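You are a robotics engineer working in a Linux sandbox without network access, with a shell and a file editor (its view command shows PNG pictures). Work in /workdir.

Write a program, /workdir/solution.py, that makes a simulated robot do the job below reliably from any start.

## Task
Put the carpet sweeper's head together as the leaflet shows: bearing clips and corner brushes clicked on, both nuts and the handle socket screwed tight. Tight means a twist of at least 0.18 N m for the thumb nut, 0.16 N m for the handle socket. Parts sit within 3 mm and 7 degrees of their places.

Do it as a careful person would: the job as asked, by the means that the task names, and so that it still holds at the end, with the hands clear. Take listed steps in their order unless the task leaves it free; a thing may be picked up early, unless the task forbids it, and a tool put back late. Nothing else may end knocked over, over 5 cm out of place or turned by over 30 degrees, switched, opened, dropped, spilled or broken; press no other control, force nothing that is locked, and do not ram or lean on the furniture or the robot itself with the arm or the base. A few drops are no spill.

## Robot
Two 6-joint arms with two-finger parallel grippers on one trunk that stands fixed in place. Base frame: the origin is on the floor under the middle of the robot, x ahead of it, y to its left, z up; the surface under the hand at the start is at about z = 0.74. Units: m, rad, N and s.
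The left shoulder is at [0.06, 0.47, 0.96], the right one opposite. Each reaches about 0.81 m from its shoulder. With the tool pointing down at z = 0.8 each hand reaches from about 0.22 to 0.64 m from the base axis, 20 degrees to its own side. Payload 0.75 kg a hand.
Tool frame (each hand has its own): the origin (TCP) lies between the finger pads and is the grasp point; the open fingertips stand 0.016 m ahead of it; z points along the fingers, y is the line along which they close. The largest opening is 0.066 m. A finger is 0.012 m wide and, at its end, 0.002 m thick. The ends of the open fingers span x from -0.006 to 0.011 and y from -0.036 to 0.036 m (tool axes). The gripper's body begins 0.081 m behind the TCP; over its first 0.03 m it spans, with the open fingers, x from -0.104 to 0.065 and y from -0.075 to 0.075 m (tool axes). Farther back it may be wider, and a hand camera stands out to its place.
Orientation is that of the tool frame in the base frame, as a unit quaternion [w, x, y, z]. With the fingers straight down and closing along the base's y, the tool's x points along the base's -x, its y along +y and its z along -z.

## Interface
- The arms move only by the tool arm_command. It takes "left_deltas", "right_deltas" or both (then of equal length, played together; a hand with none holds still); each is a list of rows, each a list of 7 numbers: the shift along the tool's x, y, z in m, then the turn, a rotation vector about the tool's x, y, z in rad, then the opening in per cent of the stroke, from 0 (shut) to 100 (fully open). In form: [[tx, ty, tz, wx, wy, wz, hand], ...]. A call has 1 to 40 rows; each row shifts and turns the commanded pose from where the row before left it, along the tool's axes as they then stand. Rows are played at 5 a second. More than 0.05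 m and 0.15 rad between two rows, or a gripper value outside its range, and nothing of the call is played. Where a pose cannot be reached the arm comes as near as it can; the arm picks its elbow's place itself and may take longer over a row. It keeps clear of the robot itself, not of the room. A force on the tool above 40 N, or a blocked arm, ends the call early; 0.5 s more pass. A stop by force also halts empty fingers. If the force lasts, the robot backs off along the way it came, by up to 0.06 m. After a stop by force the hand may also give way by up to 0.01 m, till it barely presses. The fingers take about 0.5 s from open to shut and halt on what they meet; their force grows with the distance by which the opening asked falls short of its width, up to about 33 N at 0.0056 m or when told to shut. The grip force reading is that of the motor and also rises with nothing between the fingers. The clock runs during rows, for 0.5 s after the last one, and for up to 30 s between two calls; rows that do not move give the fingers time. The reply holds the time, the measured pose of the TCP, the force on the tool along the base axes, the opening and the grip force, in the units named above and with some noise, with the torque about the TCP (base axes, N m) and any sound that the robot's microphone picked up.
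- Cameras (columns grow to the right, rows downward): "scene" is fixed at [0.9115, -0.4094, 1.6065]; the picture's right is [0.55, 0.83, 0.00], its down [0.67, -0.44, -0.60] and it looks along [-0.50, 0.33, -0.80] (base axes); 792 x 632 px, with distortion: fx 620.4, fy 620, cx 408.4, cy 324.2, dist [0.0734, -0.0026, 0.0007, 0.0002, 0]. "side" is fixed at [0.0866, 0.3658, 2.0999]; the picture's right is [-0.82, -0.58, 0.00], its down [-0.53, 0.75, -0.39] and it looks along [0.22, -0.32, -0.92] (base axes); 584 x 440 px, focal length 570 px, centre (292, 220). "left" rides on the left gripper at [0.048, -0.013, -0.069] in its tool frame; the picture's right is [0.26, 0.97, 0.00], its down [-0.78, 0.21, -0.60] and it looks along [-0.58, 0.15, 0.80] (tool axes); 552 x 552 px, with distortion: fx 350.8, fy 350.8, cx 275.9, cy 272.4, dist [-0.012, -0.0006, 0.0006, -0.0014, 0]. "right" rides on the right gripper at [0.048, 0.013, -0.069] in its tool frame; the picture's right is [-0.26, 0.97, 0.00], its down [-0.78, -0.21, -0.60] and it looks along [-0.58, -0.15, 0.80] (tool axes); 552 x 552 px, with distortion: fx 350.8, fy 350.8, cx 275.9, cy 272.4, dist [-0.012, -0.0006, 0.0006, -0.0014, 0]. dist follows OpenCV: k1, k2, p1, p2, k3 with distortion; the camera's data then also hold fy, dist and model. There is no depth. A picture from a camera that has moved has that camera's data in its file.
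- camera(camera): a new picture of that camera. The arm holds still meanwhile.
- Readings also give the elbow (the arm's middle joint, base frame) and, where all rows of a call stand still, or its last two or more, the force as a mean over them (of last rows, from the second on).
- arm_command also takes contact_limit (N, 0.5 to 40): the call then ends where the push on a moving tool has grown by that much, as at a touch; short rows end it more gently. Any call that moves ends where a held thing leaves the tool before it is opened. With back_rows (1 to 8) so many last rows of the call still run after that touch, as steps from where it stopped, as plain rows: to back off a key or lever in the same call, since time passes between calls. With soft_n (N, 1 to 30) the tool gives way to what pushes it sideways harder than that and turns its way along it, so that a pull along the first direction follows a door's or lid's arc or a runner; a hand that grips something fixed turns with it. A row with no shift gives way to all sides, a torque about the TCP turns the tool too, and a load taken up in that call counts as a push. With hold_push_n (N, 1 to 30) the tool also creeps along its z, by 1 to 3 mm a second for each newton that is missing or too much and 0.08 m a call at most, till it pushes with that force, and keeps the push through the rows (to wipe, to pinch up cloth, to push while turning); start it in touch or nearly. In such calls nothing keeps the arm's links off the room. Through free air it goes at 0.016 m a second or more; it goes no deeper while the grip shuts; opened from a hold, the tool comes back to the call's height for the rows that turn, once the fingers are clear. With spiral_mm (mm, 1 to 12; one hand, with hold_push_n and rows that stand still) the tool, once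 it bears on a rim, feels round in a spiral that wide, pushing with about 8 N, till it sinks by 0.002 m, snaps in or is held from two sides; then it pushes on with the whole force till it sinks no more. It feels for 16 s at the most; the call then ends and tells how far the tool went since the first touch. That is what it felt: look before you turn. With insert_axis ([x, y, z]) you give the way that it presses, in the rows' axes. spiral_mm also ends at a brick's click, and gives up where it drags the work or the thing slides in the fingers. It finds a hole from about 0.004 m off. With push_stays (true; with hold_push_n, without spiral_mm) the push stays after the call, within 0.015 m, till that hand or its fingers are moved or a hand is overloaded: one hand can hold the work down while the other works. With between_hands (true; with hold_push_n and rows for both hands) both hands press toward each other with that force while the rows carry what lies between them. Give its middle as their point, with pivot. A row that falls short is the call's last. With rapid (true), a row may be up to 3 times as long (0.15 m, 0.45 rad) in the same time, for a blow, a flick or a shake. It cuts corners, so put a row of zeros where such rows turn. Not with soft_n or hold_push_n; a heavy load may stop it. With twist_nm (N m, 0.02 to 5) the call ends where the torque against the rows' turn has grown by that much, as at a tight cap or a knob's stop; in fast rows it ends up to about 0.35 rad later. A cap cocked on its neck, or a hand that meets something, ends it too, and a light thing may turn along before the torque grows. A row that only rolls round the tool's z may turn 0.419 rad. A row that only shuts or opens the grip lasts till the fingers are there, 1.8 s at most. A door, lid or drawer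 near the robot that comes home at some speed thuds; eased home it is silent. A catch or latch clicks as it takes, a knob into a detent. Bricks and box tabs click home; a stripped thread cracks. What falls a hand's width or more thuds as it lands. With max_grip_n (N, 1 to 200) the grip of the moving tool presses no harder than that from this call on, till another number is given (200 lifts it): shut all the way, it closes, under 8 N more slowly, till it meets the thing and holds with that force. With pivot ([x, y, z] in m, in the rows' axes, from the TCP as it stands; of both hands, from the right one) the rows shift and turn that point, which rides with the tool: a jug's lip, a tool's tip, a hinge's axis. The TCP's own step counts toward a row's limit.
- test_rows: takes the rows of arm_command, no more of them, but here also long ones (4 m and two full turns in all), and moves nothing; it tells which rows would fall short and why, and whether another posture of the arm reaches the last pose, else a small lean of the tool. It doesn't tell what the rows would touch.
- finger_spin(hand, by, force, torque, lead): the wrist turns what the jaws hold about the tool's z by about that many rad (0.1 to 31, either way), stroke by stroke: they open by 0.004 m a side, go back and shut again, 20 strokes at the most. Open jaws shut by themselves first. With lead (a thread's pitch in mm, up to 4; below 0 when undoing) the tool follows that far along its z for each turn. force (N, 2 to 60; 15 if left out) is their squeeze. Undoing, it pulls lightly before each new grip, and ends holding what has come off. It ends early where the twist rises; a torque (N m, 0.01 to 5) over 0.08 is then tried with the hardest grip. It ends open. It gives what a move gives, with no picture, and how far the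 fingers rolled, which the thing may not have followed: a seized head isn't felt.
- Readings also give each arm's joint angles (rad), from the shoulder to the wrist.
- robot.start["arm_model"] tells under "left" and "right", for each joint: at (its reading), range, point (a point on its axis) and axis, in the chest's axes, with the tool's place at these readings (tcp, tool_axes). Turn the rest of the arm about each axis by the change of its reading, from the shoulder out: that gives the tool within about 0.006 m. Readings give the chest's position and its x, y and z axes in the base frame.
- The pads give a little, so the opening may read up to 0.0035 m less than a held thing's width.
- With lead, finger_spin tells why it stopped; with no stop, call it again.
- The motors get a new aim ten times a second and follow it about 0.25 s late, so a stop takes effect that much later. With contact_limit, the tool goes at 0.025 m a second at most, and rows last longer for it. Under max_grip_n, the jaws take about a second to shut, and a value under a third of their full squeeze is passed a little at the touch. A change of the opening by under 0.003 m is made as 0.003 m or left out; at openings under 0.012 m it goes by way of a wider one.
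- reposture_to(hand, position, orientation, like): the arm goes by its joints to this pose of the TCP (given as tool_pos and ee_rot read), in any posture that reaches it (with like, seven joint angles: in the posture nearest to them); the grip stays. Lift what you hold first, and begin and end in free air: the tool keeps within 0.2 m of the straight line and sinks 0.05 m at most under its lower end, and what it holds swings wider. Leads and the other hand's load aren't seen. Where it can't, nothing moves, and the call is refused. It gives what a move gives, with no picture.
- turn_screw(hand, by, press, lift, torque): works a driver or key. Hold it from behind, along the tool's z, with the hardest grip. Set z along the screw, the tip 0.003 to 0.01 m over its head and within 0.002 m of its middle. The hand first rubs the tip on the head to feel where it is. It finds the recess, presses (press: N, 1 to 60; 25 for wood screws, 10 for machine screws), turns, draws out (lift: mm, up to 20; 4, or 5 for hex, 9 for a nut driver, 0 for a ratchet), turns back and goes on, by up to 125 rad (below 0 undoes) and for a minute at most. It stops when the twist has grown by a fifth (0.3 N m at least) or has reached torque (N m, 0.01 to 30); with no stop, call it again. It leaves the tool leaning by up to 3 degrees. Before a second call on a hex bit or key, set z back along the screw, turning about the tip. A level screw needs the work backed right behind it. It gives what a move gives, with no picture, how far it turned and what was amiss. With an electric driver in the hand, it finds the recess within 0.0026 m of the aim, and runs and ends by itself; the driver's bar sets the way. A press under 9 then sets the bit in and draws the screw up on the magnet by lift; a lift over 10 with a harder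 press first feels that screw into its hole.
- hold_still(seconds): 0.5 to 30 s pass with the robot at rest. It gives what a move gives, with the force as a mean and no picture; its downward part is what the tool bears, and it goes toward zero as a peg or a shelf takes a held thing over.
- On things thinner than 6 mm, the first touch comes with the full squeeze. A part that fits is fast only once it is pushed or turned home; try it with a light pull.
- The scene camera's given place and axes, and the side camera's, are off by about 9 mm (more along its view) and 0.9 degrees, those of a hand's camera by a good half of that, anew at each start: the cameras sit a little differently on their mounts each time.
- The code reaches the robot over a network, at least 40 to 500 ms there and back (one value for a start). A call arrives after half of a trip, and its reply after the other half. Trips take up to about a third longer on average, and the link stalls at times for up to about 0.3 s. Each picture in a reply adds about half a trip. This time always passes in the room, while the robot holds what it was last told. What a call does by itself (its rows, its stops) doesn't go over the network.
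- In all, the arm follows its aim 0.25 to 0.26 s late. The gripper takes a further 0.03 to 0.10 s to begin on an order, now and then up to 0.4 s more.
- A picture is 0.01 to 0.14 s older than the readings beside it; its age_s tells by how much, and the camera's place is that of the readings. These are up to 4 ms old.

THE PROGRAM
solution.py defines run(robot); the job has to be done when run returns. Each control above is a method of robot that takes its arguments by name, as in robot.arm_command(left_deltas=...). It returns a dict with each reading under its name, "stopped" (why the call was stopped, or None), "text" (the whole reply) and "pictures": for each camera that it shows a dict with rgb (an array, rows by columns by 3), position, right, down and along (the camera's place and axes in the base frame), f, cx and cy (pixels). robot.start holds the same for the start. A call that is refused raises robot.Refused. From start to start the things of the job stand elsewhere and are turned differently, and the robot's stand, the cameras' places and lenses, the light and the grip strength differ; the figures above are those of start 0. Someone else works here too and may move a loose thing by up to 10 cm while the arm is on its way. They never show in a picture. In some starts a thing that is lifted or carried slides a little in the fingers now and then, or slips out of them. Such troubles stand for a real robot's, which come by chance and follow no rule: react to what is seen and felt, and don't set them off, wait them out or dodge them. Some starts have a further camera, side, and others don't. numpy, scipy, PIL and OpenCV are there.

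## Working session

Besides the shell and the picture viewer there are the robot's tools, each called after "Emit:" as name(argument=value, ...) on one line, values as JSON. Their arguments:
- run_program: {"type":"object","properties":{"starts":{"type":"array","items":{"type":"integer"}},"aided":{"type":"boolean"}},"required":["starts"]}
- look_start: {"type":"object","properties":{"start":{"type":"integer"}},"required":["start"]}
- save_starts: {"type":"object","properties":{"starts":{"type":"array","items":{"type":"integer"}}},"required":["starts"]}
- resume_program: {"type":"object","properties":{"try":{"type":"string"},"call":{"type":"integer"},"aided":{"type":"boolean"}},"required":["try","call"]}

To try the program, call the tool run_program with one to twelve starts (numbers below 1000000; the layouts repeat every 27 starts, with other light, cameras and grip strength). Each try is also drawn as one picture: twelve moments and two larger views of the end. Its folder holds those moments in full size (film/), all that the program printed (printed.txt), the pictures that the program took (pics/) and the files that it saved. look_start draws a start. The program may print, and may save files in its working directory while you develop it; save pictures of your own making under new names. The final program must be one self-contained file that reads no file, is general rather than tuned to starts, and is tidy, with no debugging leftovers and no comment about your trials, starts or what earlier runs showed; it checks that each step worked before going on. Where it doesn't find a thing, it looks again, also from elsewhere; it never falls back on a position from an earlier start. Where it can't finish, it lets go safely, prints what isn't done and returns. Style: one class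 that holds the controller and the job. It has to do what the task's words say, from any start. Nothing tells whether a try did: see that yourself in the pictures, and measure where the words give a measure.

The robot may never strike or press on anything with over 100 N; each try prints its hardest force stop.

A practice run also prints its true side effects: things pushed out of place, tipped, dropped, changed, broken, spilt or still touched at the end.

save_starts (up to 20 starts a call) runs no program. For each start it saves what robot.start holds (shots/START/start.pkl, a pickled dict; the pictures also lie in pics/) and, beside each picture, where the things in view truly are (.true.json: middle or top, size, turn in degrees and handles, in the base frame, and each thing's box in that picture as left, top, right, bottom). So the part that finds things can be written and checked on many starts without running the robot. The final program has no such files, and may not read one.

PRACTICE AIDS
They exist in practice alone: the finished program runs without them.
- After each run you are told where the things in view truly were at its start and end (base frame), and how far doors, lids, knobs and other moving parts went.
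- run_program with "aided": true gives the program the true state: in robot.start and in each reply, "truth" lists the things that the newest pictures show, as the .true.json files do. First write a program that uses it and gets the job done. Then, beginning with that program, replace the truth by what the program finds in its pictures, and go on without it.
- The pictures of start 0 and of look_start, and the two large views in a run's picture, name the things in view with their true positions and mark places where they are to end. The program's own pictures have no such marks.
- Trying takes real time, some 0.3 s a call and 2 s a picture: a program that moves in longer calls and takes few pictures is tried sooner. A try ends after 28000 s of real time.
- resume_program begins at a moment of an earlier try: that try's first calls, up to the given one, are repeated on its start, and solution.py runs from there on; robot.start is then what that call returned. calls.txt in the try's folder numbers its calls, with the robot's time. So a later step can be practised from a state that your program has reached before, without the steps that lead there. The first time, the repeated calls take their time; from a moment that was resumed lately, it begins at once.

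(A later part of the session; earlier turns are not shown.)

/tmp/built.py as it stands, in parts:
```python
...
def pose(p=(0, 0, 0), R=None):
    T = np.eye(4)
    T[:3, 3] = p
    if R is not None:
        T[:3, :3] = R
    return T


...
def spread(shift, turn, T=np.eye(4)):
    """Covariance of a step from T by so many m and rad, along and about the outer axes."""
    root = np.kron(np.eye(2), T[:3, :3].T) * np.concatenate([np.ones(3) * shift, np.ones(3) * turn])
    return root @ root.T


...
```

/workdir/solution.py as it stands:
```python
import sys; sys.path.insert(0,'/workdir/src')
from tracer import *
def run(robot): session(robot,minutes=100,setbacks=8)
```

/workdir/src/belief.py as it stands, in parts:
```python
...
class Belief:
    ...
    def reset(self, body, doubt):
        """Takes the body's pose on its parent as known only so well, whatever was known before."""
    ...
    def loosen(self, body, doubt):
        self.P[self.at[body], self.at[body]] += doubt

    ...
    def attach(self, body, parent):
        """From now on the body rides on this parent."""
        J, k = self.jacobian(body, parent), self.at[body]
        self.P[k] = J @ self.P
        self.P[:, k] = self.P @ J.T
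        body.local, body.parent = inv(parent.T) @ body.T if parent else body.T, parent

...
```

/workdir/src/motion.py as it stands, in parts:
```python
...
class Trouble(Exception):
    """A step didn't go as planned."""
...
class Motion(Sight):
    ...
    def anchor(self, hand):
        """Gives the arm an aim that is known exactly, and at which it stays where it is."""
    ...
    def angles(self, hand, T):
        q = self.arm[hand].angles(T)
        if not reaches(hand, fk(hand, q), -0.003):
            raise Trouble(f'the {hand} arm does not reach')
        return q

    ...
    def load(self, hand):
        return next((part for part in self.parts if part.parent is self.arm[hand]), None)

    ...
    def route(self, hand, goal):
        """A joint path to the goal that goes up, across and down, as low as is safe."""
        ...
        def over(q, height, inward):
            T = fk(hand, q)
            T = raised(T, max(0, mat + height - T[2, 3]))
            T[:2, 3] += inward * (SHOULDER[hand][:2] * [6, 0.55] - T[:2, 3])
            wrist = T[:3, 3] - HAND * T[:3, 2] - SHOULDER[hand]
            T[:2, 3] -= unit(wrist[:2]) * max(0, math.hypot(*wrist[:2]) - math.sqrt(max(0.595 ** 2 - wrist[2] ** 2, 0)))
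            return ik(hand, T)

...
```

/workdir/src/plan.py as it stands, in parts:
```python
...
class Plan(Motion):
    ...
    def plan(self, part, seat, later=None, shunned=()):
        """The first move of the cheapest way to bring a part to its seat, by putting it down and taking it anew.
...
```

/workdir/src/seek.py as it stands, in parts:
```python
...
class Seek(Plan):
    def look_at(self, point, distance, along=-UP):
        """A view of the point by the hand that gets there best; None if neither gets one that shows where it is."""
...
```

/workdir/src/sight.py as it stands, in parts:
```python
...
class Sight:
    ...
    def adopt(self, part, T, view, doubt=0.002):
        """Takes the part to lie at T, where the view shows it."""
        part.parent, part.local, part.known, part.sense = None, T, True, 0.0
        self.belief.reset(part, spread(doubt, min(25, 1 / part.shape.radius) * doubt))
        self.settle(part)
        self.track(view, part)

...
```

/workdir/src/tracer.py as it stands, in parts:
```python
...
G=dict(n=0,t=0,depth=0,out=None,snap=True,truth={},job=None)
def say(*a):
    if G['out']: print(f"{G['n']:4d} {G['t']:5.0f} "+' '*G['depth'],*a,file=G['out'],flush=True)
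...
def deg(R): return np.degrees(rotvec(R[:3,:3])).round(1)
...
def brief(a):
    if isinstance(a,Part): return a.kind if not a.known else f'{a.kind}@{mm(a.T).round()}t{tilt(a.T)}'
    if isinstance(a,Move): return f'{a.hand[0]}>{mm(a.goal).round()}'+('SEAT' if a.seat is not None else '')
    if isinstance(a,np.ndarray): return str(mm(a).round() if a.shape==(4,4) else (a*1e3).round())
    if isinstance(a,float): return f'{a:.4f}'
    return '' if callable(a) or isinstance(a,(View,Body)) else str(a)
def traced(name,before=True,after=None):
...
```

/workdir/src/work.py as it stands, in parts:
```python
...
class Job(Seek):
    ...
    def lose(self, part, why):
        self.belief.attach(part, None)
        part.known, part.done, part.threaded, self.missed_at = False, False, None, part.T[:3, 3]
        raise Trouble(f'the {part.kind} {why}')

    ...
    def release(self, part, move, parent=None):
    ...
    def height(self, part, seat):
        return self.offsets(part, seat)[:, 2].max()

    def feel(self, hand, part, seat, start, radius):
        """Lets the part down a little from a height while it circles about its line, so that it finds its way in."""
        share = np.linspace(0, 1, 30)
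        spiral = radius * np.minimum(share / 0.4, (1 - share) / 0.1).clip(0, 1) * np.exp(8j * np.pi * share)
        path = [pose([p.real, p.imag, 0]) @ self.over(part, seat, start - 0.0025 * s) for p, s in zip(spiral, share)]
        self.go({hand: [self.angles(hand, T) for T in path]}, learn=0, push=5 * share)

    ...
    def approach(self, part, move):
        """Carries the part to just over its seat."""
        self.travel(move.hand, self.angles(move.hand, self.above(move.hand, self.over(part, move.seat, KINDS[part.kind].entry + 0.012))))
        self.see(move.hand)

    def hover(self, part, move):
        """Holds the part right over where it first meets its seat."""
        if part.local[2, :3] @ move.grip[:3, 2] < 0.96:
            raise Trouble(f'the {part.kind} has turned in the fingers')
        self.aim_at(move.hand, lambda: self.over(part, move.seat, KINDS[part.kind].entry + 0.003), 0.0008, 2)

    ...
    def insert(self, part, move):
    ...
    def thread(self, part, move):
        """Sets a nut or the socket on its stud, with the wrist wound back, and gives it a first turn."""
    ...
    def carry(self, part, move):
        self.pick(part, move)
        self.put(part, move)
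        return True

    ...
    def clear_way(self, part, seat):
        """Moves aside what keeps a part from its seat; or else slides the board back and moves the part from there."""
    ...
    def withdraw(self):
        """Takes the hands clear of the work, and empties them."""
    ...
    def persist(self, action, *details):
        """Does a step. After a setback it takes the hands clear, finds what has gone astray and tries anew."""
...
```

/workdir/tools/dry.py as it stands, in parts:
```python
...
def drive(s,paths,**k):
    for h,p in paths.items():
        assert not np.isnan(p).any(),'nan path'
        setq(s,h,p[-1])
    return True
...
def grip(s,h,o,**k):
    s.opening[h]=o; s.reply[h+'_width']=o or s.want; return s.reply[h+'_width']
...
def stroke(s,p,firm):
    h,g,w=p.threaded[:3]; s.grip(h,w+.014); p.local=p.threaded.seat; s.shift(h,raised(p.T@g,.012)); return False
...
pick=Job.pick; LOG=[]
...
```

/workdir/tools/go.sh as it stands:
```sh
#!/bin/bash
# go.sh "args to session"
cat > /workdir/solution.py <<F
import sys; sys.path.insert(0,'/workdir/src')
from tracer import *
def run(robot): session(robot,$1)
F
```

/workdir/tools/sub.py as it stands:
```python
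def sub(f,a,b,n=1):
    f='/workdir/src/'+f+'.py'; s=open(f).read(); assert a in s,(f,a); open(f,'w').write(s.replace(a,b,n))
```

View /workdir/v/a.png

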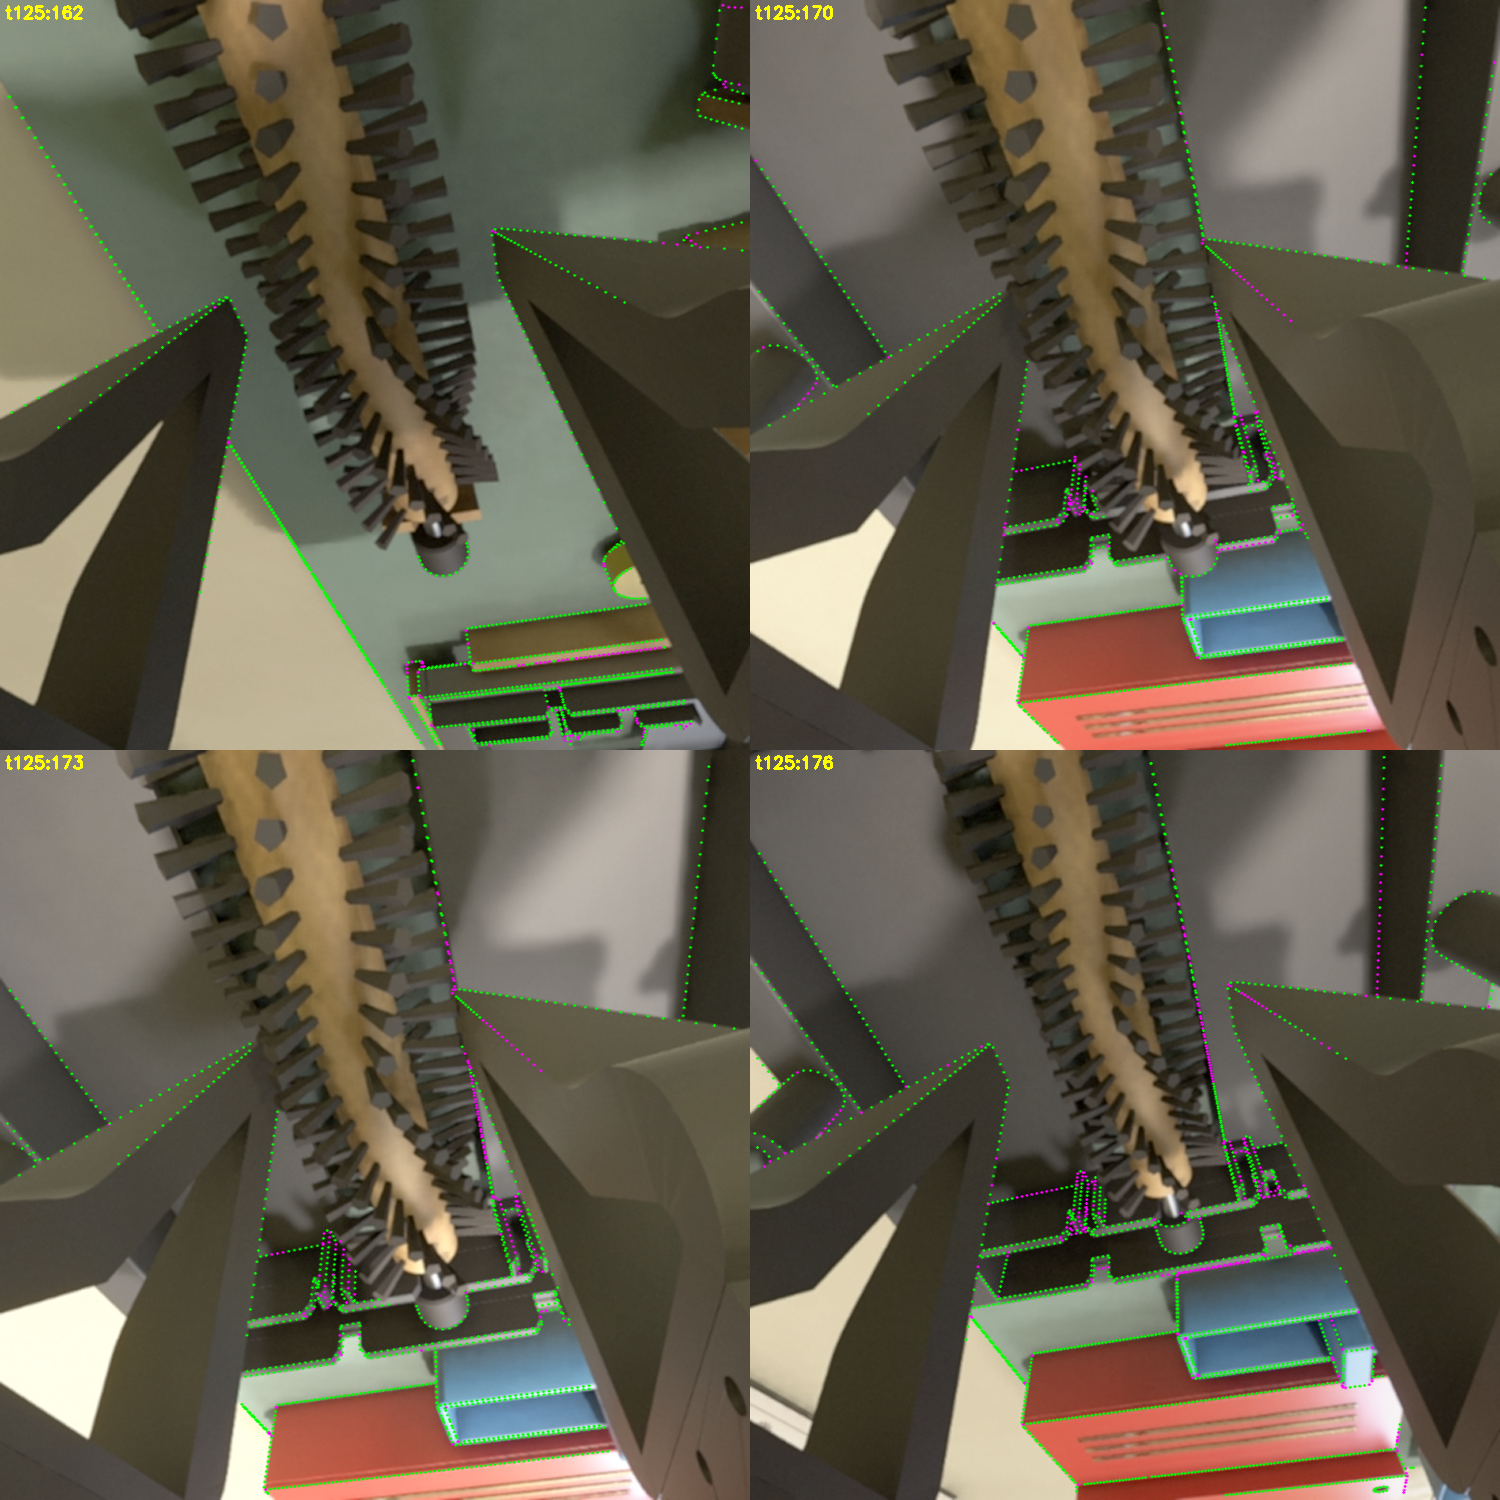

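```bash
cd /workdir; python - <<'F'
import sys; sys.path.insert(0,'/workdir/tools')
from sub import sub
sub('work','''                self.adopt(part, body.T, view)
        if (part.support or 1) < 0.48:
            self.lose(part, 'is not where it was')
''','''                self.adopt(part, body.T, view)
                raise Trouble(f'the {part.kind} lies otherwise than it seemed')
        if (part.support or 1) < 0.48:
            self.lose(part, 'is not where it was')
''')
sub('work','''        if math.dist(part.T[:3, 3], planned[:3, 3]) > 0.008 or part.T[:3, 2] @ planned[:3, 2] < 0.9:
            raise Trouble(f'the {part.kind} lies otherwise than it seemed')
''','''        if part.T[:3, 2] @ planned[:3, 2] < 0:
            raise Trouble(f'the {part.kind} lies the other way round')
''')
sub('work','''    def confirm(self, part, seat, tolerance=0.0025):
        heights = self.offsets(part, seat)[:, 2]
        if not part.clicks and (abs(heights.mean()) > tolerance or np.abs(heights).max() > tolerance + 0.0015):
            raise Trouble(f'the {part.kind} does not sit right')
        part.done = True
''','''    def sits(self, part, seat, high=0.0025):
        """Whether a part stands in line with a seat, and no higher over it than this. Only the roller has much play there."""
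        offsets = min((self.offsets(part, seat @ turn) for turn in KINDS[part.kind].turns), key=np.linalg.norm)
        aside, (low, top) = np.abs(offsets.mean(0)[:2]).max(), np.percentile(offsets[:, 2], [0, 100])
        return aside < (0.002 if part.kind == 'roller' else 0.004) and low > -0.005 and top < high + min((top - low) / 2, 0.0015)

    def confirm(self, part, seat, high=0.0025):
        """Counts a part as done if it has clicked, or if the last picture shows it on its seat."""
        if not part.clicks:
            if (part.support or 1) < 0.42:
                self.lose(part, 'is not seen on its seat')
            if not self.sits(part, seat, high):
                raise Trouble(f'the {part.kind} does not sit right')
        part.done = True
''')
sub('work','''        self.release(part, move, self.frame)
        self.confirm(part, seat)
''','''        self.release(part, move, self.frame)
        if part.kind == 'roller':
            self.belief.loosen(part, spread([0, 0.002, 0], 0))
            self.look_at(part.T[:3, 3], 0.2)
        self.confirm(part, seat, 0.004 if part.kind == 'brush' else 0.0025)
''')
sub('work','''        """Sets a nut or the socket on its stud, with the wrist wound back, and gives it a first turn."""
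        hand, kind = move.hand, KINDS[part.kind]
        seat = move.seat @ pose(R=rz(self.angles(hand, self.over(part, move.seat, 0))[5] - WOUND))
        move = move._replace(seat=seat)
        self.approach(part, move)
        for attempt in range(4):
            self.hover(part, move)
            self.feel(hand, part, seat, kind.entry + 0.0005, 0.001 + 0.0006 * attempt)
            self.see(hand)
            if self.height(part, seat) < kind.entry - 0.0015:
                break
        else:
            raise Trouble(f'the {part.kind} does not find its stud')
        self.belief.attach(part, self.frame)
        part.local, part.threaded, self.focus = pose(part.local[:3, 3], seat[:3, :3]), move, None
        self.belief.reset(part, spread(3e-4, 0.002))
        self.stroke(part, False)
''','''        """Sets a nut or the socket on its stud, with the wrist wound back, and gives it a first turn, unless it is there already."""
        hand, kind = move.hand, KINDS[part.kind]
        seat = move.seat @ pose(R=rz(self.angles(hand, self.frame.T @ move.seat @ move.grip)[5] - WOUND))
        move = move._replace(seat=seat)
        if self.sits(part, seat, kind.entry - 0.003):
            return self.engage(part, move)
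        self.pick(part, move)
        self.approach(part, move)
        for attempt in range(4):
            self.hover(part, move)
            self.feel(hand, part, seat, kind.entry + 0.0005, 0.001 + 0.0006 * attempt)
            self.see(hand)
            if self.height(part, seat) < kind.entry - 0.0015:
                self.engage(part, move)
                return self.stroke(part, False)
        raise Trouble(f'the {part.kind} does not find its stud')

    def engage(self, part, move):
        """From now on the part stands on its stud, and is only turned, with the grip of this move."""
        self.belief.attach(part, self.frame)
        part.local, part.threaded, self.focus = pose(part.local[:3, 3], move.seat[:3, :3]), move, None
        self.belief.reset(part, spread(3e-4, 0.002))
''')
sub('work','''        """Brings a part of this name to a seat, by way of the mat if it has to be taken anew, and fits it."""
        for _ in range(8):''','''        """Brings a part of this name to a seat, by way of the mat if it has to be taken anew, and fits it."""
        for _ in range(10):''')
sub('work','''            move = self.plan(part, seat)
            if not move:
                self.clear_way(part, seat)
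                continue
            self.pick(part, move)
            if move.seat is None:
                self.put(part, move)
            elif name in ('nut', 'socket'):
                self.thread(part, move)
            else:
                return self.insert(part, move)
''','''            if name not in ('clip', 'nut', 'socket') and self.sits(part, seat):
                self.belief.attach(part, self.frame)
                return self.confirm(part, seat)
            move = self.plan(part, seat)
            if not move:
                self.clear_way(part, seat)
            elif move.seat is None:
                self.carry(part, move)
            elif name in ('nut', 'socket'):
                self.thread(part, move)
            else:
                return self.insert(part, move)
''')
sub('work','''        hand, kind, seat = move.hand, KINDS[part.kind], move.seat
        self.approach(part, move)''','''        hand, kind, seat = move.hand, KINDS[part.kind], move.seat
        self.pick(part, move)
        self.approach(part, move)''')
sub('work','''+ np.repeat(fees, len(KINDS[part.kind].turns))
''','''+ np.repeat(fees, len(KINDS[part.kind].turns)) - places[:, 2, 2] / 2
''')
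sub('work','''        if self.grip(hand, 0, max_grip_n=200 if firm else 15) < width - 0.004:
            raise Trouble(f'the {part.kind} was missed')
        self.anchor(hand)
''','''        self.grip(hand, 0, max_grip_n=200 if firm else 15)
        self.anchor(hand)
        if self.reply[hand + '_width'] < width - 0.004:
            raise Trouble(f'the {part.kind} was missed')
''')
sub('work','''        if math.dist(self.arm[hand].T[:3, 3], (part.T @ grip)[:3, 3]) > 0.02:''','''        if math.dist(self.arm[hand].T[:3, 3], (part.T @ grip)[:3, 3]) > 0.02 or self.opening[hand] < width:''')
sub('tracer','''def session(robot,resume=None,until=99,extra=None,snap=True,skip=(),minutes=45,setbacks=4):
''','''def dropper(job,kinds):
    travel=Job.travel; dropped=set(); rng=np.random.default_rng(int(os.getcwd().split('start')[-1].split('_')[0]))
    def t(s,hand,goal):
        p=s.load(hand)
        if p and id(p) not in dropped and p.kind in kinds and G.get('step',0)>=3:
            dropped.add(id(p)); path=s.route(hand,goal); k=int(rng.integers(3,max(4,int(.7*len(path)))))
            s.drive({hand:path[:k]},learn=0); say('DROP',brief(p),k,len(path))
            s.grip(hand,min(OPEN,s.held+.008)); s.robot.hold_still(seconds=.5); s.grip(hand,0)
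            raise Trouble('dropped')
        return travel(s,hand,goal)
    Job.travel=t
GROUPS=[(4,5,6),(7,8,9,10),(11,12,13,14),(15,16,17,5),(18,19,20,22),(6,7,11,15)]
def session(robot,resume=None,until=99,extra=None,snap=True,skip=(),minutes=45,setbacks=4,drops=False):
    if drops:
        g=GROUPS[int(os.getcwd().split('start')[-1].split('_')[0])%6]; skip=[i for i in range(4,23) if i not in g]; until=30
''')
sub('tracer','''    G['job']=job
''','''    G['job']=job
    if drops: dropper(job,list(KINDS))
''')
sub('tracer','''                assert job.persist(f,*a); dump''','''                G['step']=i
                if drops:
                    G['setbacks']=setbacks
                    try: ok=job.persist(f,*a)
                    except KeyboardInterrupt as e:
                        if 'real' in str(e): raise
                        ok=False
                    if not ok:
                        say('== FAILED step',i+1); G['setbacks']=setbacks; job.withdraw()
                        job.parts=[p for p in job.parts if p.known]
                        for p in job.parts:
                            if p.kind==a[0] and not p.done and p is job.focus: p.done=True
                else: assert job.persist(f,*a)
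                dump''')
sub('tracer',"'touch','fasten','feel')","'touch','fasten','feel','engage')")
sub('tracer',"    traced('choose'","    traced('swivel',False,lambda s,r,t,v,p,*a:say('swivel',p.kind,'%.2f'%(p.support or 0),deg(p.local)))\n    traced('choose'")
F
sed -n 1,60p tools/dry.py | head -70
```

```text
"""dry.py shard moves run_start...: plays the job on the belief alone (no physics), with random moves by someone."""
import sys,glob; sys.path[:0]=['/workdir/src','/workdir/tools']
import tracer
from tracer import *
def setq(s,hand,q):
    T=fk(hand,q); s.reply=dict(s.reply,text='',stopped=None); s.reply[hand+'_tool_pos']=T[:3,3]; s.reply[hand+'_ee_rot']=np.roll(Rotation.from_matrix(T[:3,:3]).as_quat(),1)
    s.reply[hand+'_width']=s.held if s.opening[hand]==0 and s.load(hand) else s.opening[hand]
    s.goal[hand]=s.aim[hand]=q; s.take(s.reply)
def drive(s,paths,**k):
    for h,p in paths.items():
        assert not np.isnan(p).any(),'nan path'
        setq(s,h,p[-1])
    return True
Job.drive=drive; Job.anchor=lambda s,h:None; Job.see=lambda s,h:None; Job.click=lambda s,*a:True; Job.seek=lambda s,n=None:None
def grip(s,h,o,**k):
    s.opening[h]=o; s.reply[h+'_width']=o or s.want; return s.reply[h+'_width']
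Job.grip=grip
def stroke(s,p,firm):
    h,g,w=p.threaded[:3]; s.grip(h,w+.014); p.local=p.threaded.seat; s.shift(h,raised(p.T@g,.012)); return False
Job.stroke=stroke
def confirm(s,p,seat,t=0): p.done=True; p.local=seat
Job.confirm=confirm
pick=Job.pick; LOG=[]
def pk(s,p,m):
    s.want=m.width; p.support=None; s.n+=1
    if s.n in s.events and KINDS[p.kind].stands:
        for _ in range(300):
            d=s.dice.uniform(.04,.1); a=s.dice.uniform(0,7); T=pose(p.T[:3,3]+[d*math.cos(a),d*math.sin(a),0],rz(s.dice.uniform(-.5,.5))@p.T[:3,:3])
            T=p.shape.resting(T[:3,:3],[*T[:2,3],0]); b=Body('',raised(T,.012),shape=p.shape)
            if on_mat(T[:3,3])>.003 and all(Body('',T,shape=p.shape).apart(o,.004)>=.004 for o in s.fixed() if o not in (p,s.board,s.room)) and b.apart(s.board,.011)>.0105:
                p.local=T; LOG.append(f'MOVED {p.kind}{mm(T)[:2].round()}'); raise Trouble('moved')
    LOG.append(p.kind[0]+p.kind[-1]); pick(s,p,m)
Job.pick=pk
drag=Job.drag
def dg(s,goal):
    if math.dist(inv(s.base.T)[:2,3],inv(goal)[:2,3])>=.02: LOG.append('DRAG')
    drag(s,goal)
Job.drag=dg
cw=Job.clear_way
def c(s,p,seat): LOG.append(f'CLEAR({p.kind})'); cw(s,p,seat)
Job.clear_way=c
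class R:
    class Refused(Exception): pass
import builtins,work
work.print=lambda t:LOG.append(t) if 'moved' not in t else None
def play(f,moves,seed):
    j=load(f)[0]; j.robot=R; j.n=0; j.dice=np.random.default_rng(seed); j.rng=np.random.default_rng(seed); j.events=set(j.dice.choice(32,moves,replace=False)+1); j.want=.02; LOG.clear(); t=time.process_time()
    ok=all(j.persist(*st) for st in list(j.steps())[1:])
    if not ok: dump(j,f'/workdir/v/dry_{f.split("start")[1].split("/")[0]}_{seed}.pkl')
    else: j.finish()
    print(f.split('start')[1].split('/')[0],seed,'OK' if ok else 'FAIL',j.n,'picks %.0fs'%(time.process_time()-t),*[l for l in LOG if len(l)>2][:14],flush=True)
if __name__=='__main__':
    L={}
    for f in sorted(glob.glob('/workdir/runs/0[3-9]*/snap/step1.pkl')):
        s=int(f.split('start')[1].split('/')[0].split('_')[0])
        if '036_start112' not in f and (len(sys.argv)<5 or str(s) in sys.argv[4:]): L[s%27]=f
    for f in list(L.values())[int(sys.argv[1])::2]: play(f,int(sys.argv[2]),int(sys.argv[3]))
```

```bash
cd /workdir; sed -i 's/j=load(f)\[0\]; j.robot=R;/j=load(f)[0]; j.robot=R; j.halt=None;/; s/Job.see=lambda s,h:None;/Job.see=lambda s,h:None; Job.recognise=lambda *a:None; Job.look_at=lambda *a:None;/' tools/dry.py; export OMP_NUM_THREADS=1; (timeout 500 python tools/dry.py 0 0 1 102 103 104 112 118 125 126 127 132 134 > v/d0.txt 2>&1 & timeout 500 python tools/dry.py 1 0 1 102 103 104 112 118 125 126 127 132 134 > v/d1.txt 2>&1; wait); cat v/d0.txt v/d1.txt | cut -c1-250
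```

```text
102 1 OK 28 picks 40s DRAG DRAG
104 1 OK 32 picks 34s DRAG CLEAR(pan) DRAG
112 1 OK 30 picks 41s DRAG DRAG
126 1 OK 28 picks 36s DRAG DRAG
132 1 OK 27 picks 26s DRAG DRAG
103 1 OK 30 picks 40s DRAG DRAG
118 1 OK 32 picks 58s DRAG CLEAR(pan) CLEAR(brush) DRAG
125 1 OK 29 picks 27s DRAG DRAG
127 1 OK 28 picks 31s DRAG CLEAR(pan) DRAG
134 1 OK 28 picks 29s DRAG DRAG
```

```bash
cd /workdir; tools/go.sh "minutes=40,setbacks=7,drops=True"; df -h /workdir | tail -1
```

```text
/dev/vda        252G   15G   67G  18% /
```

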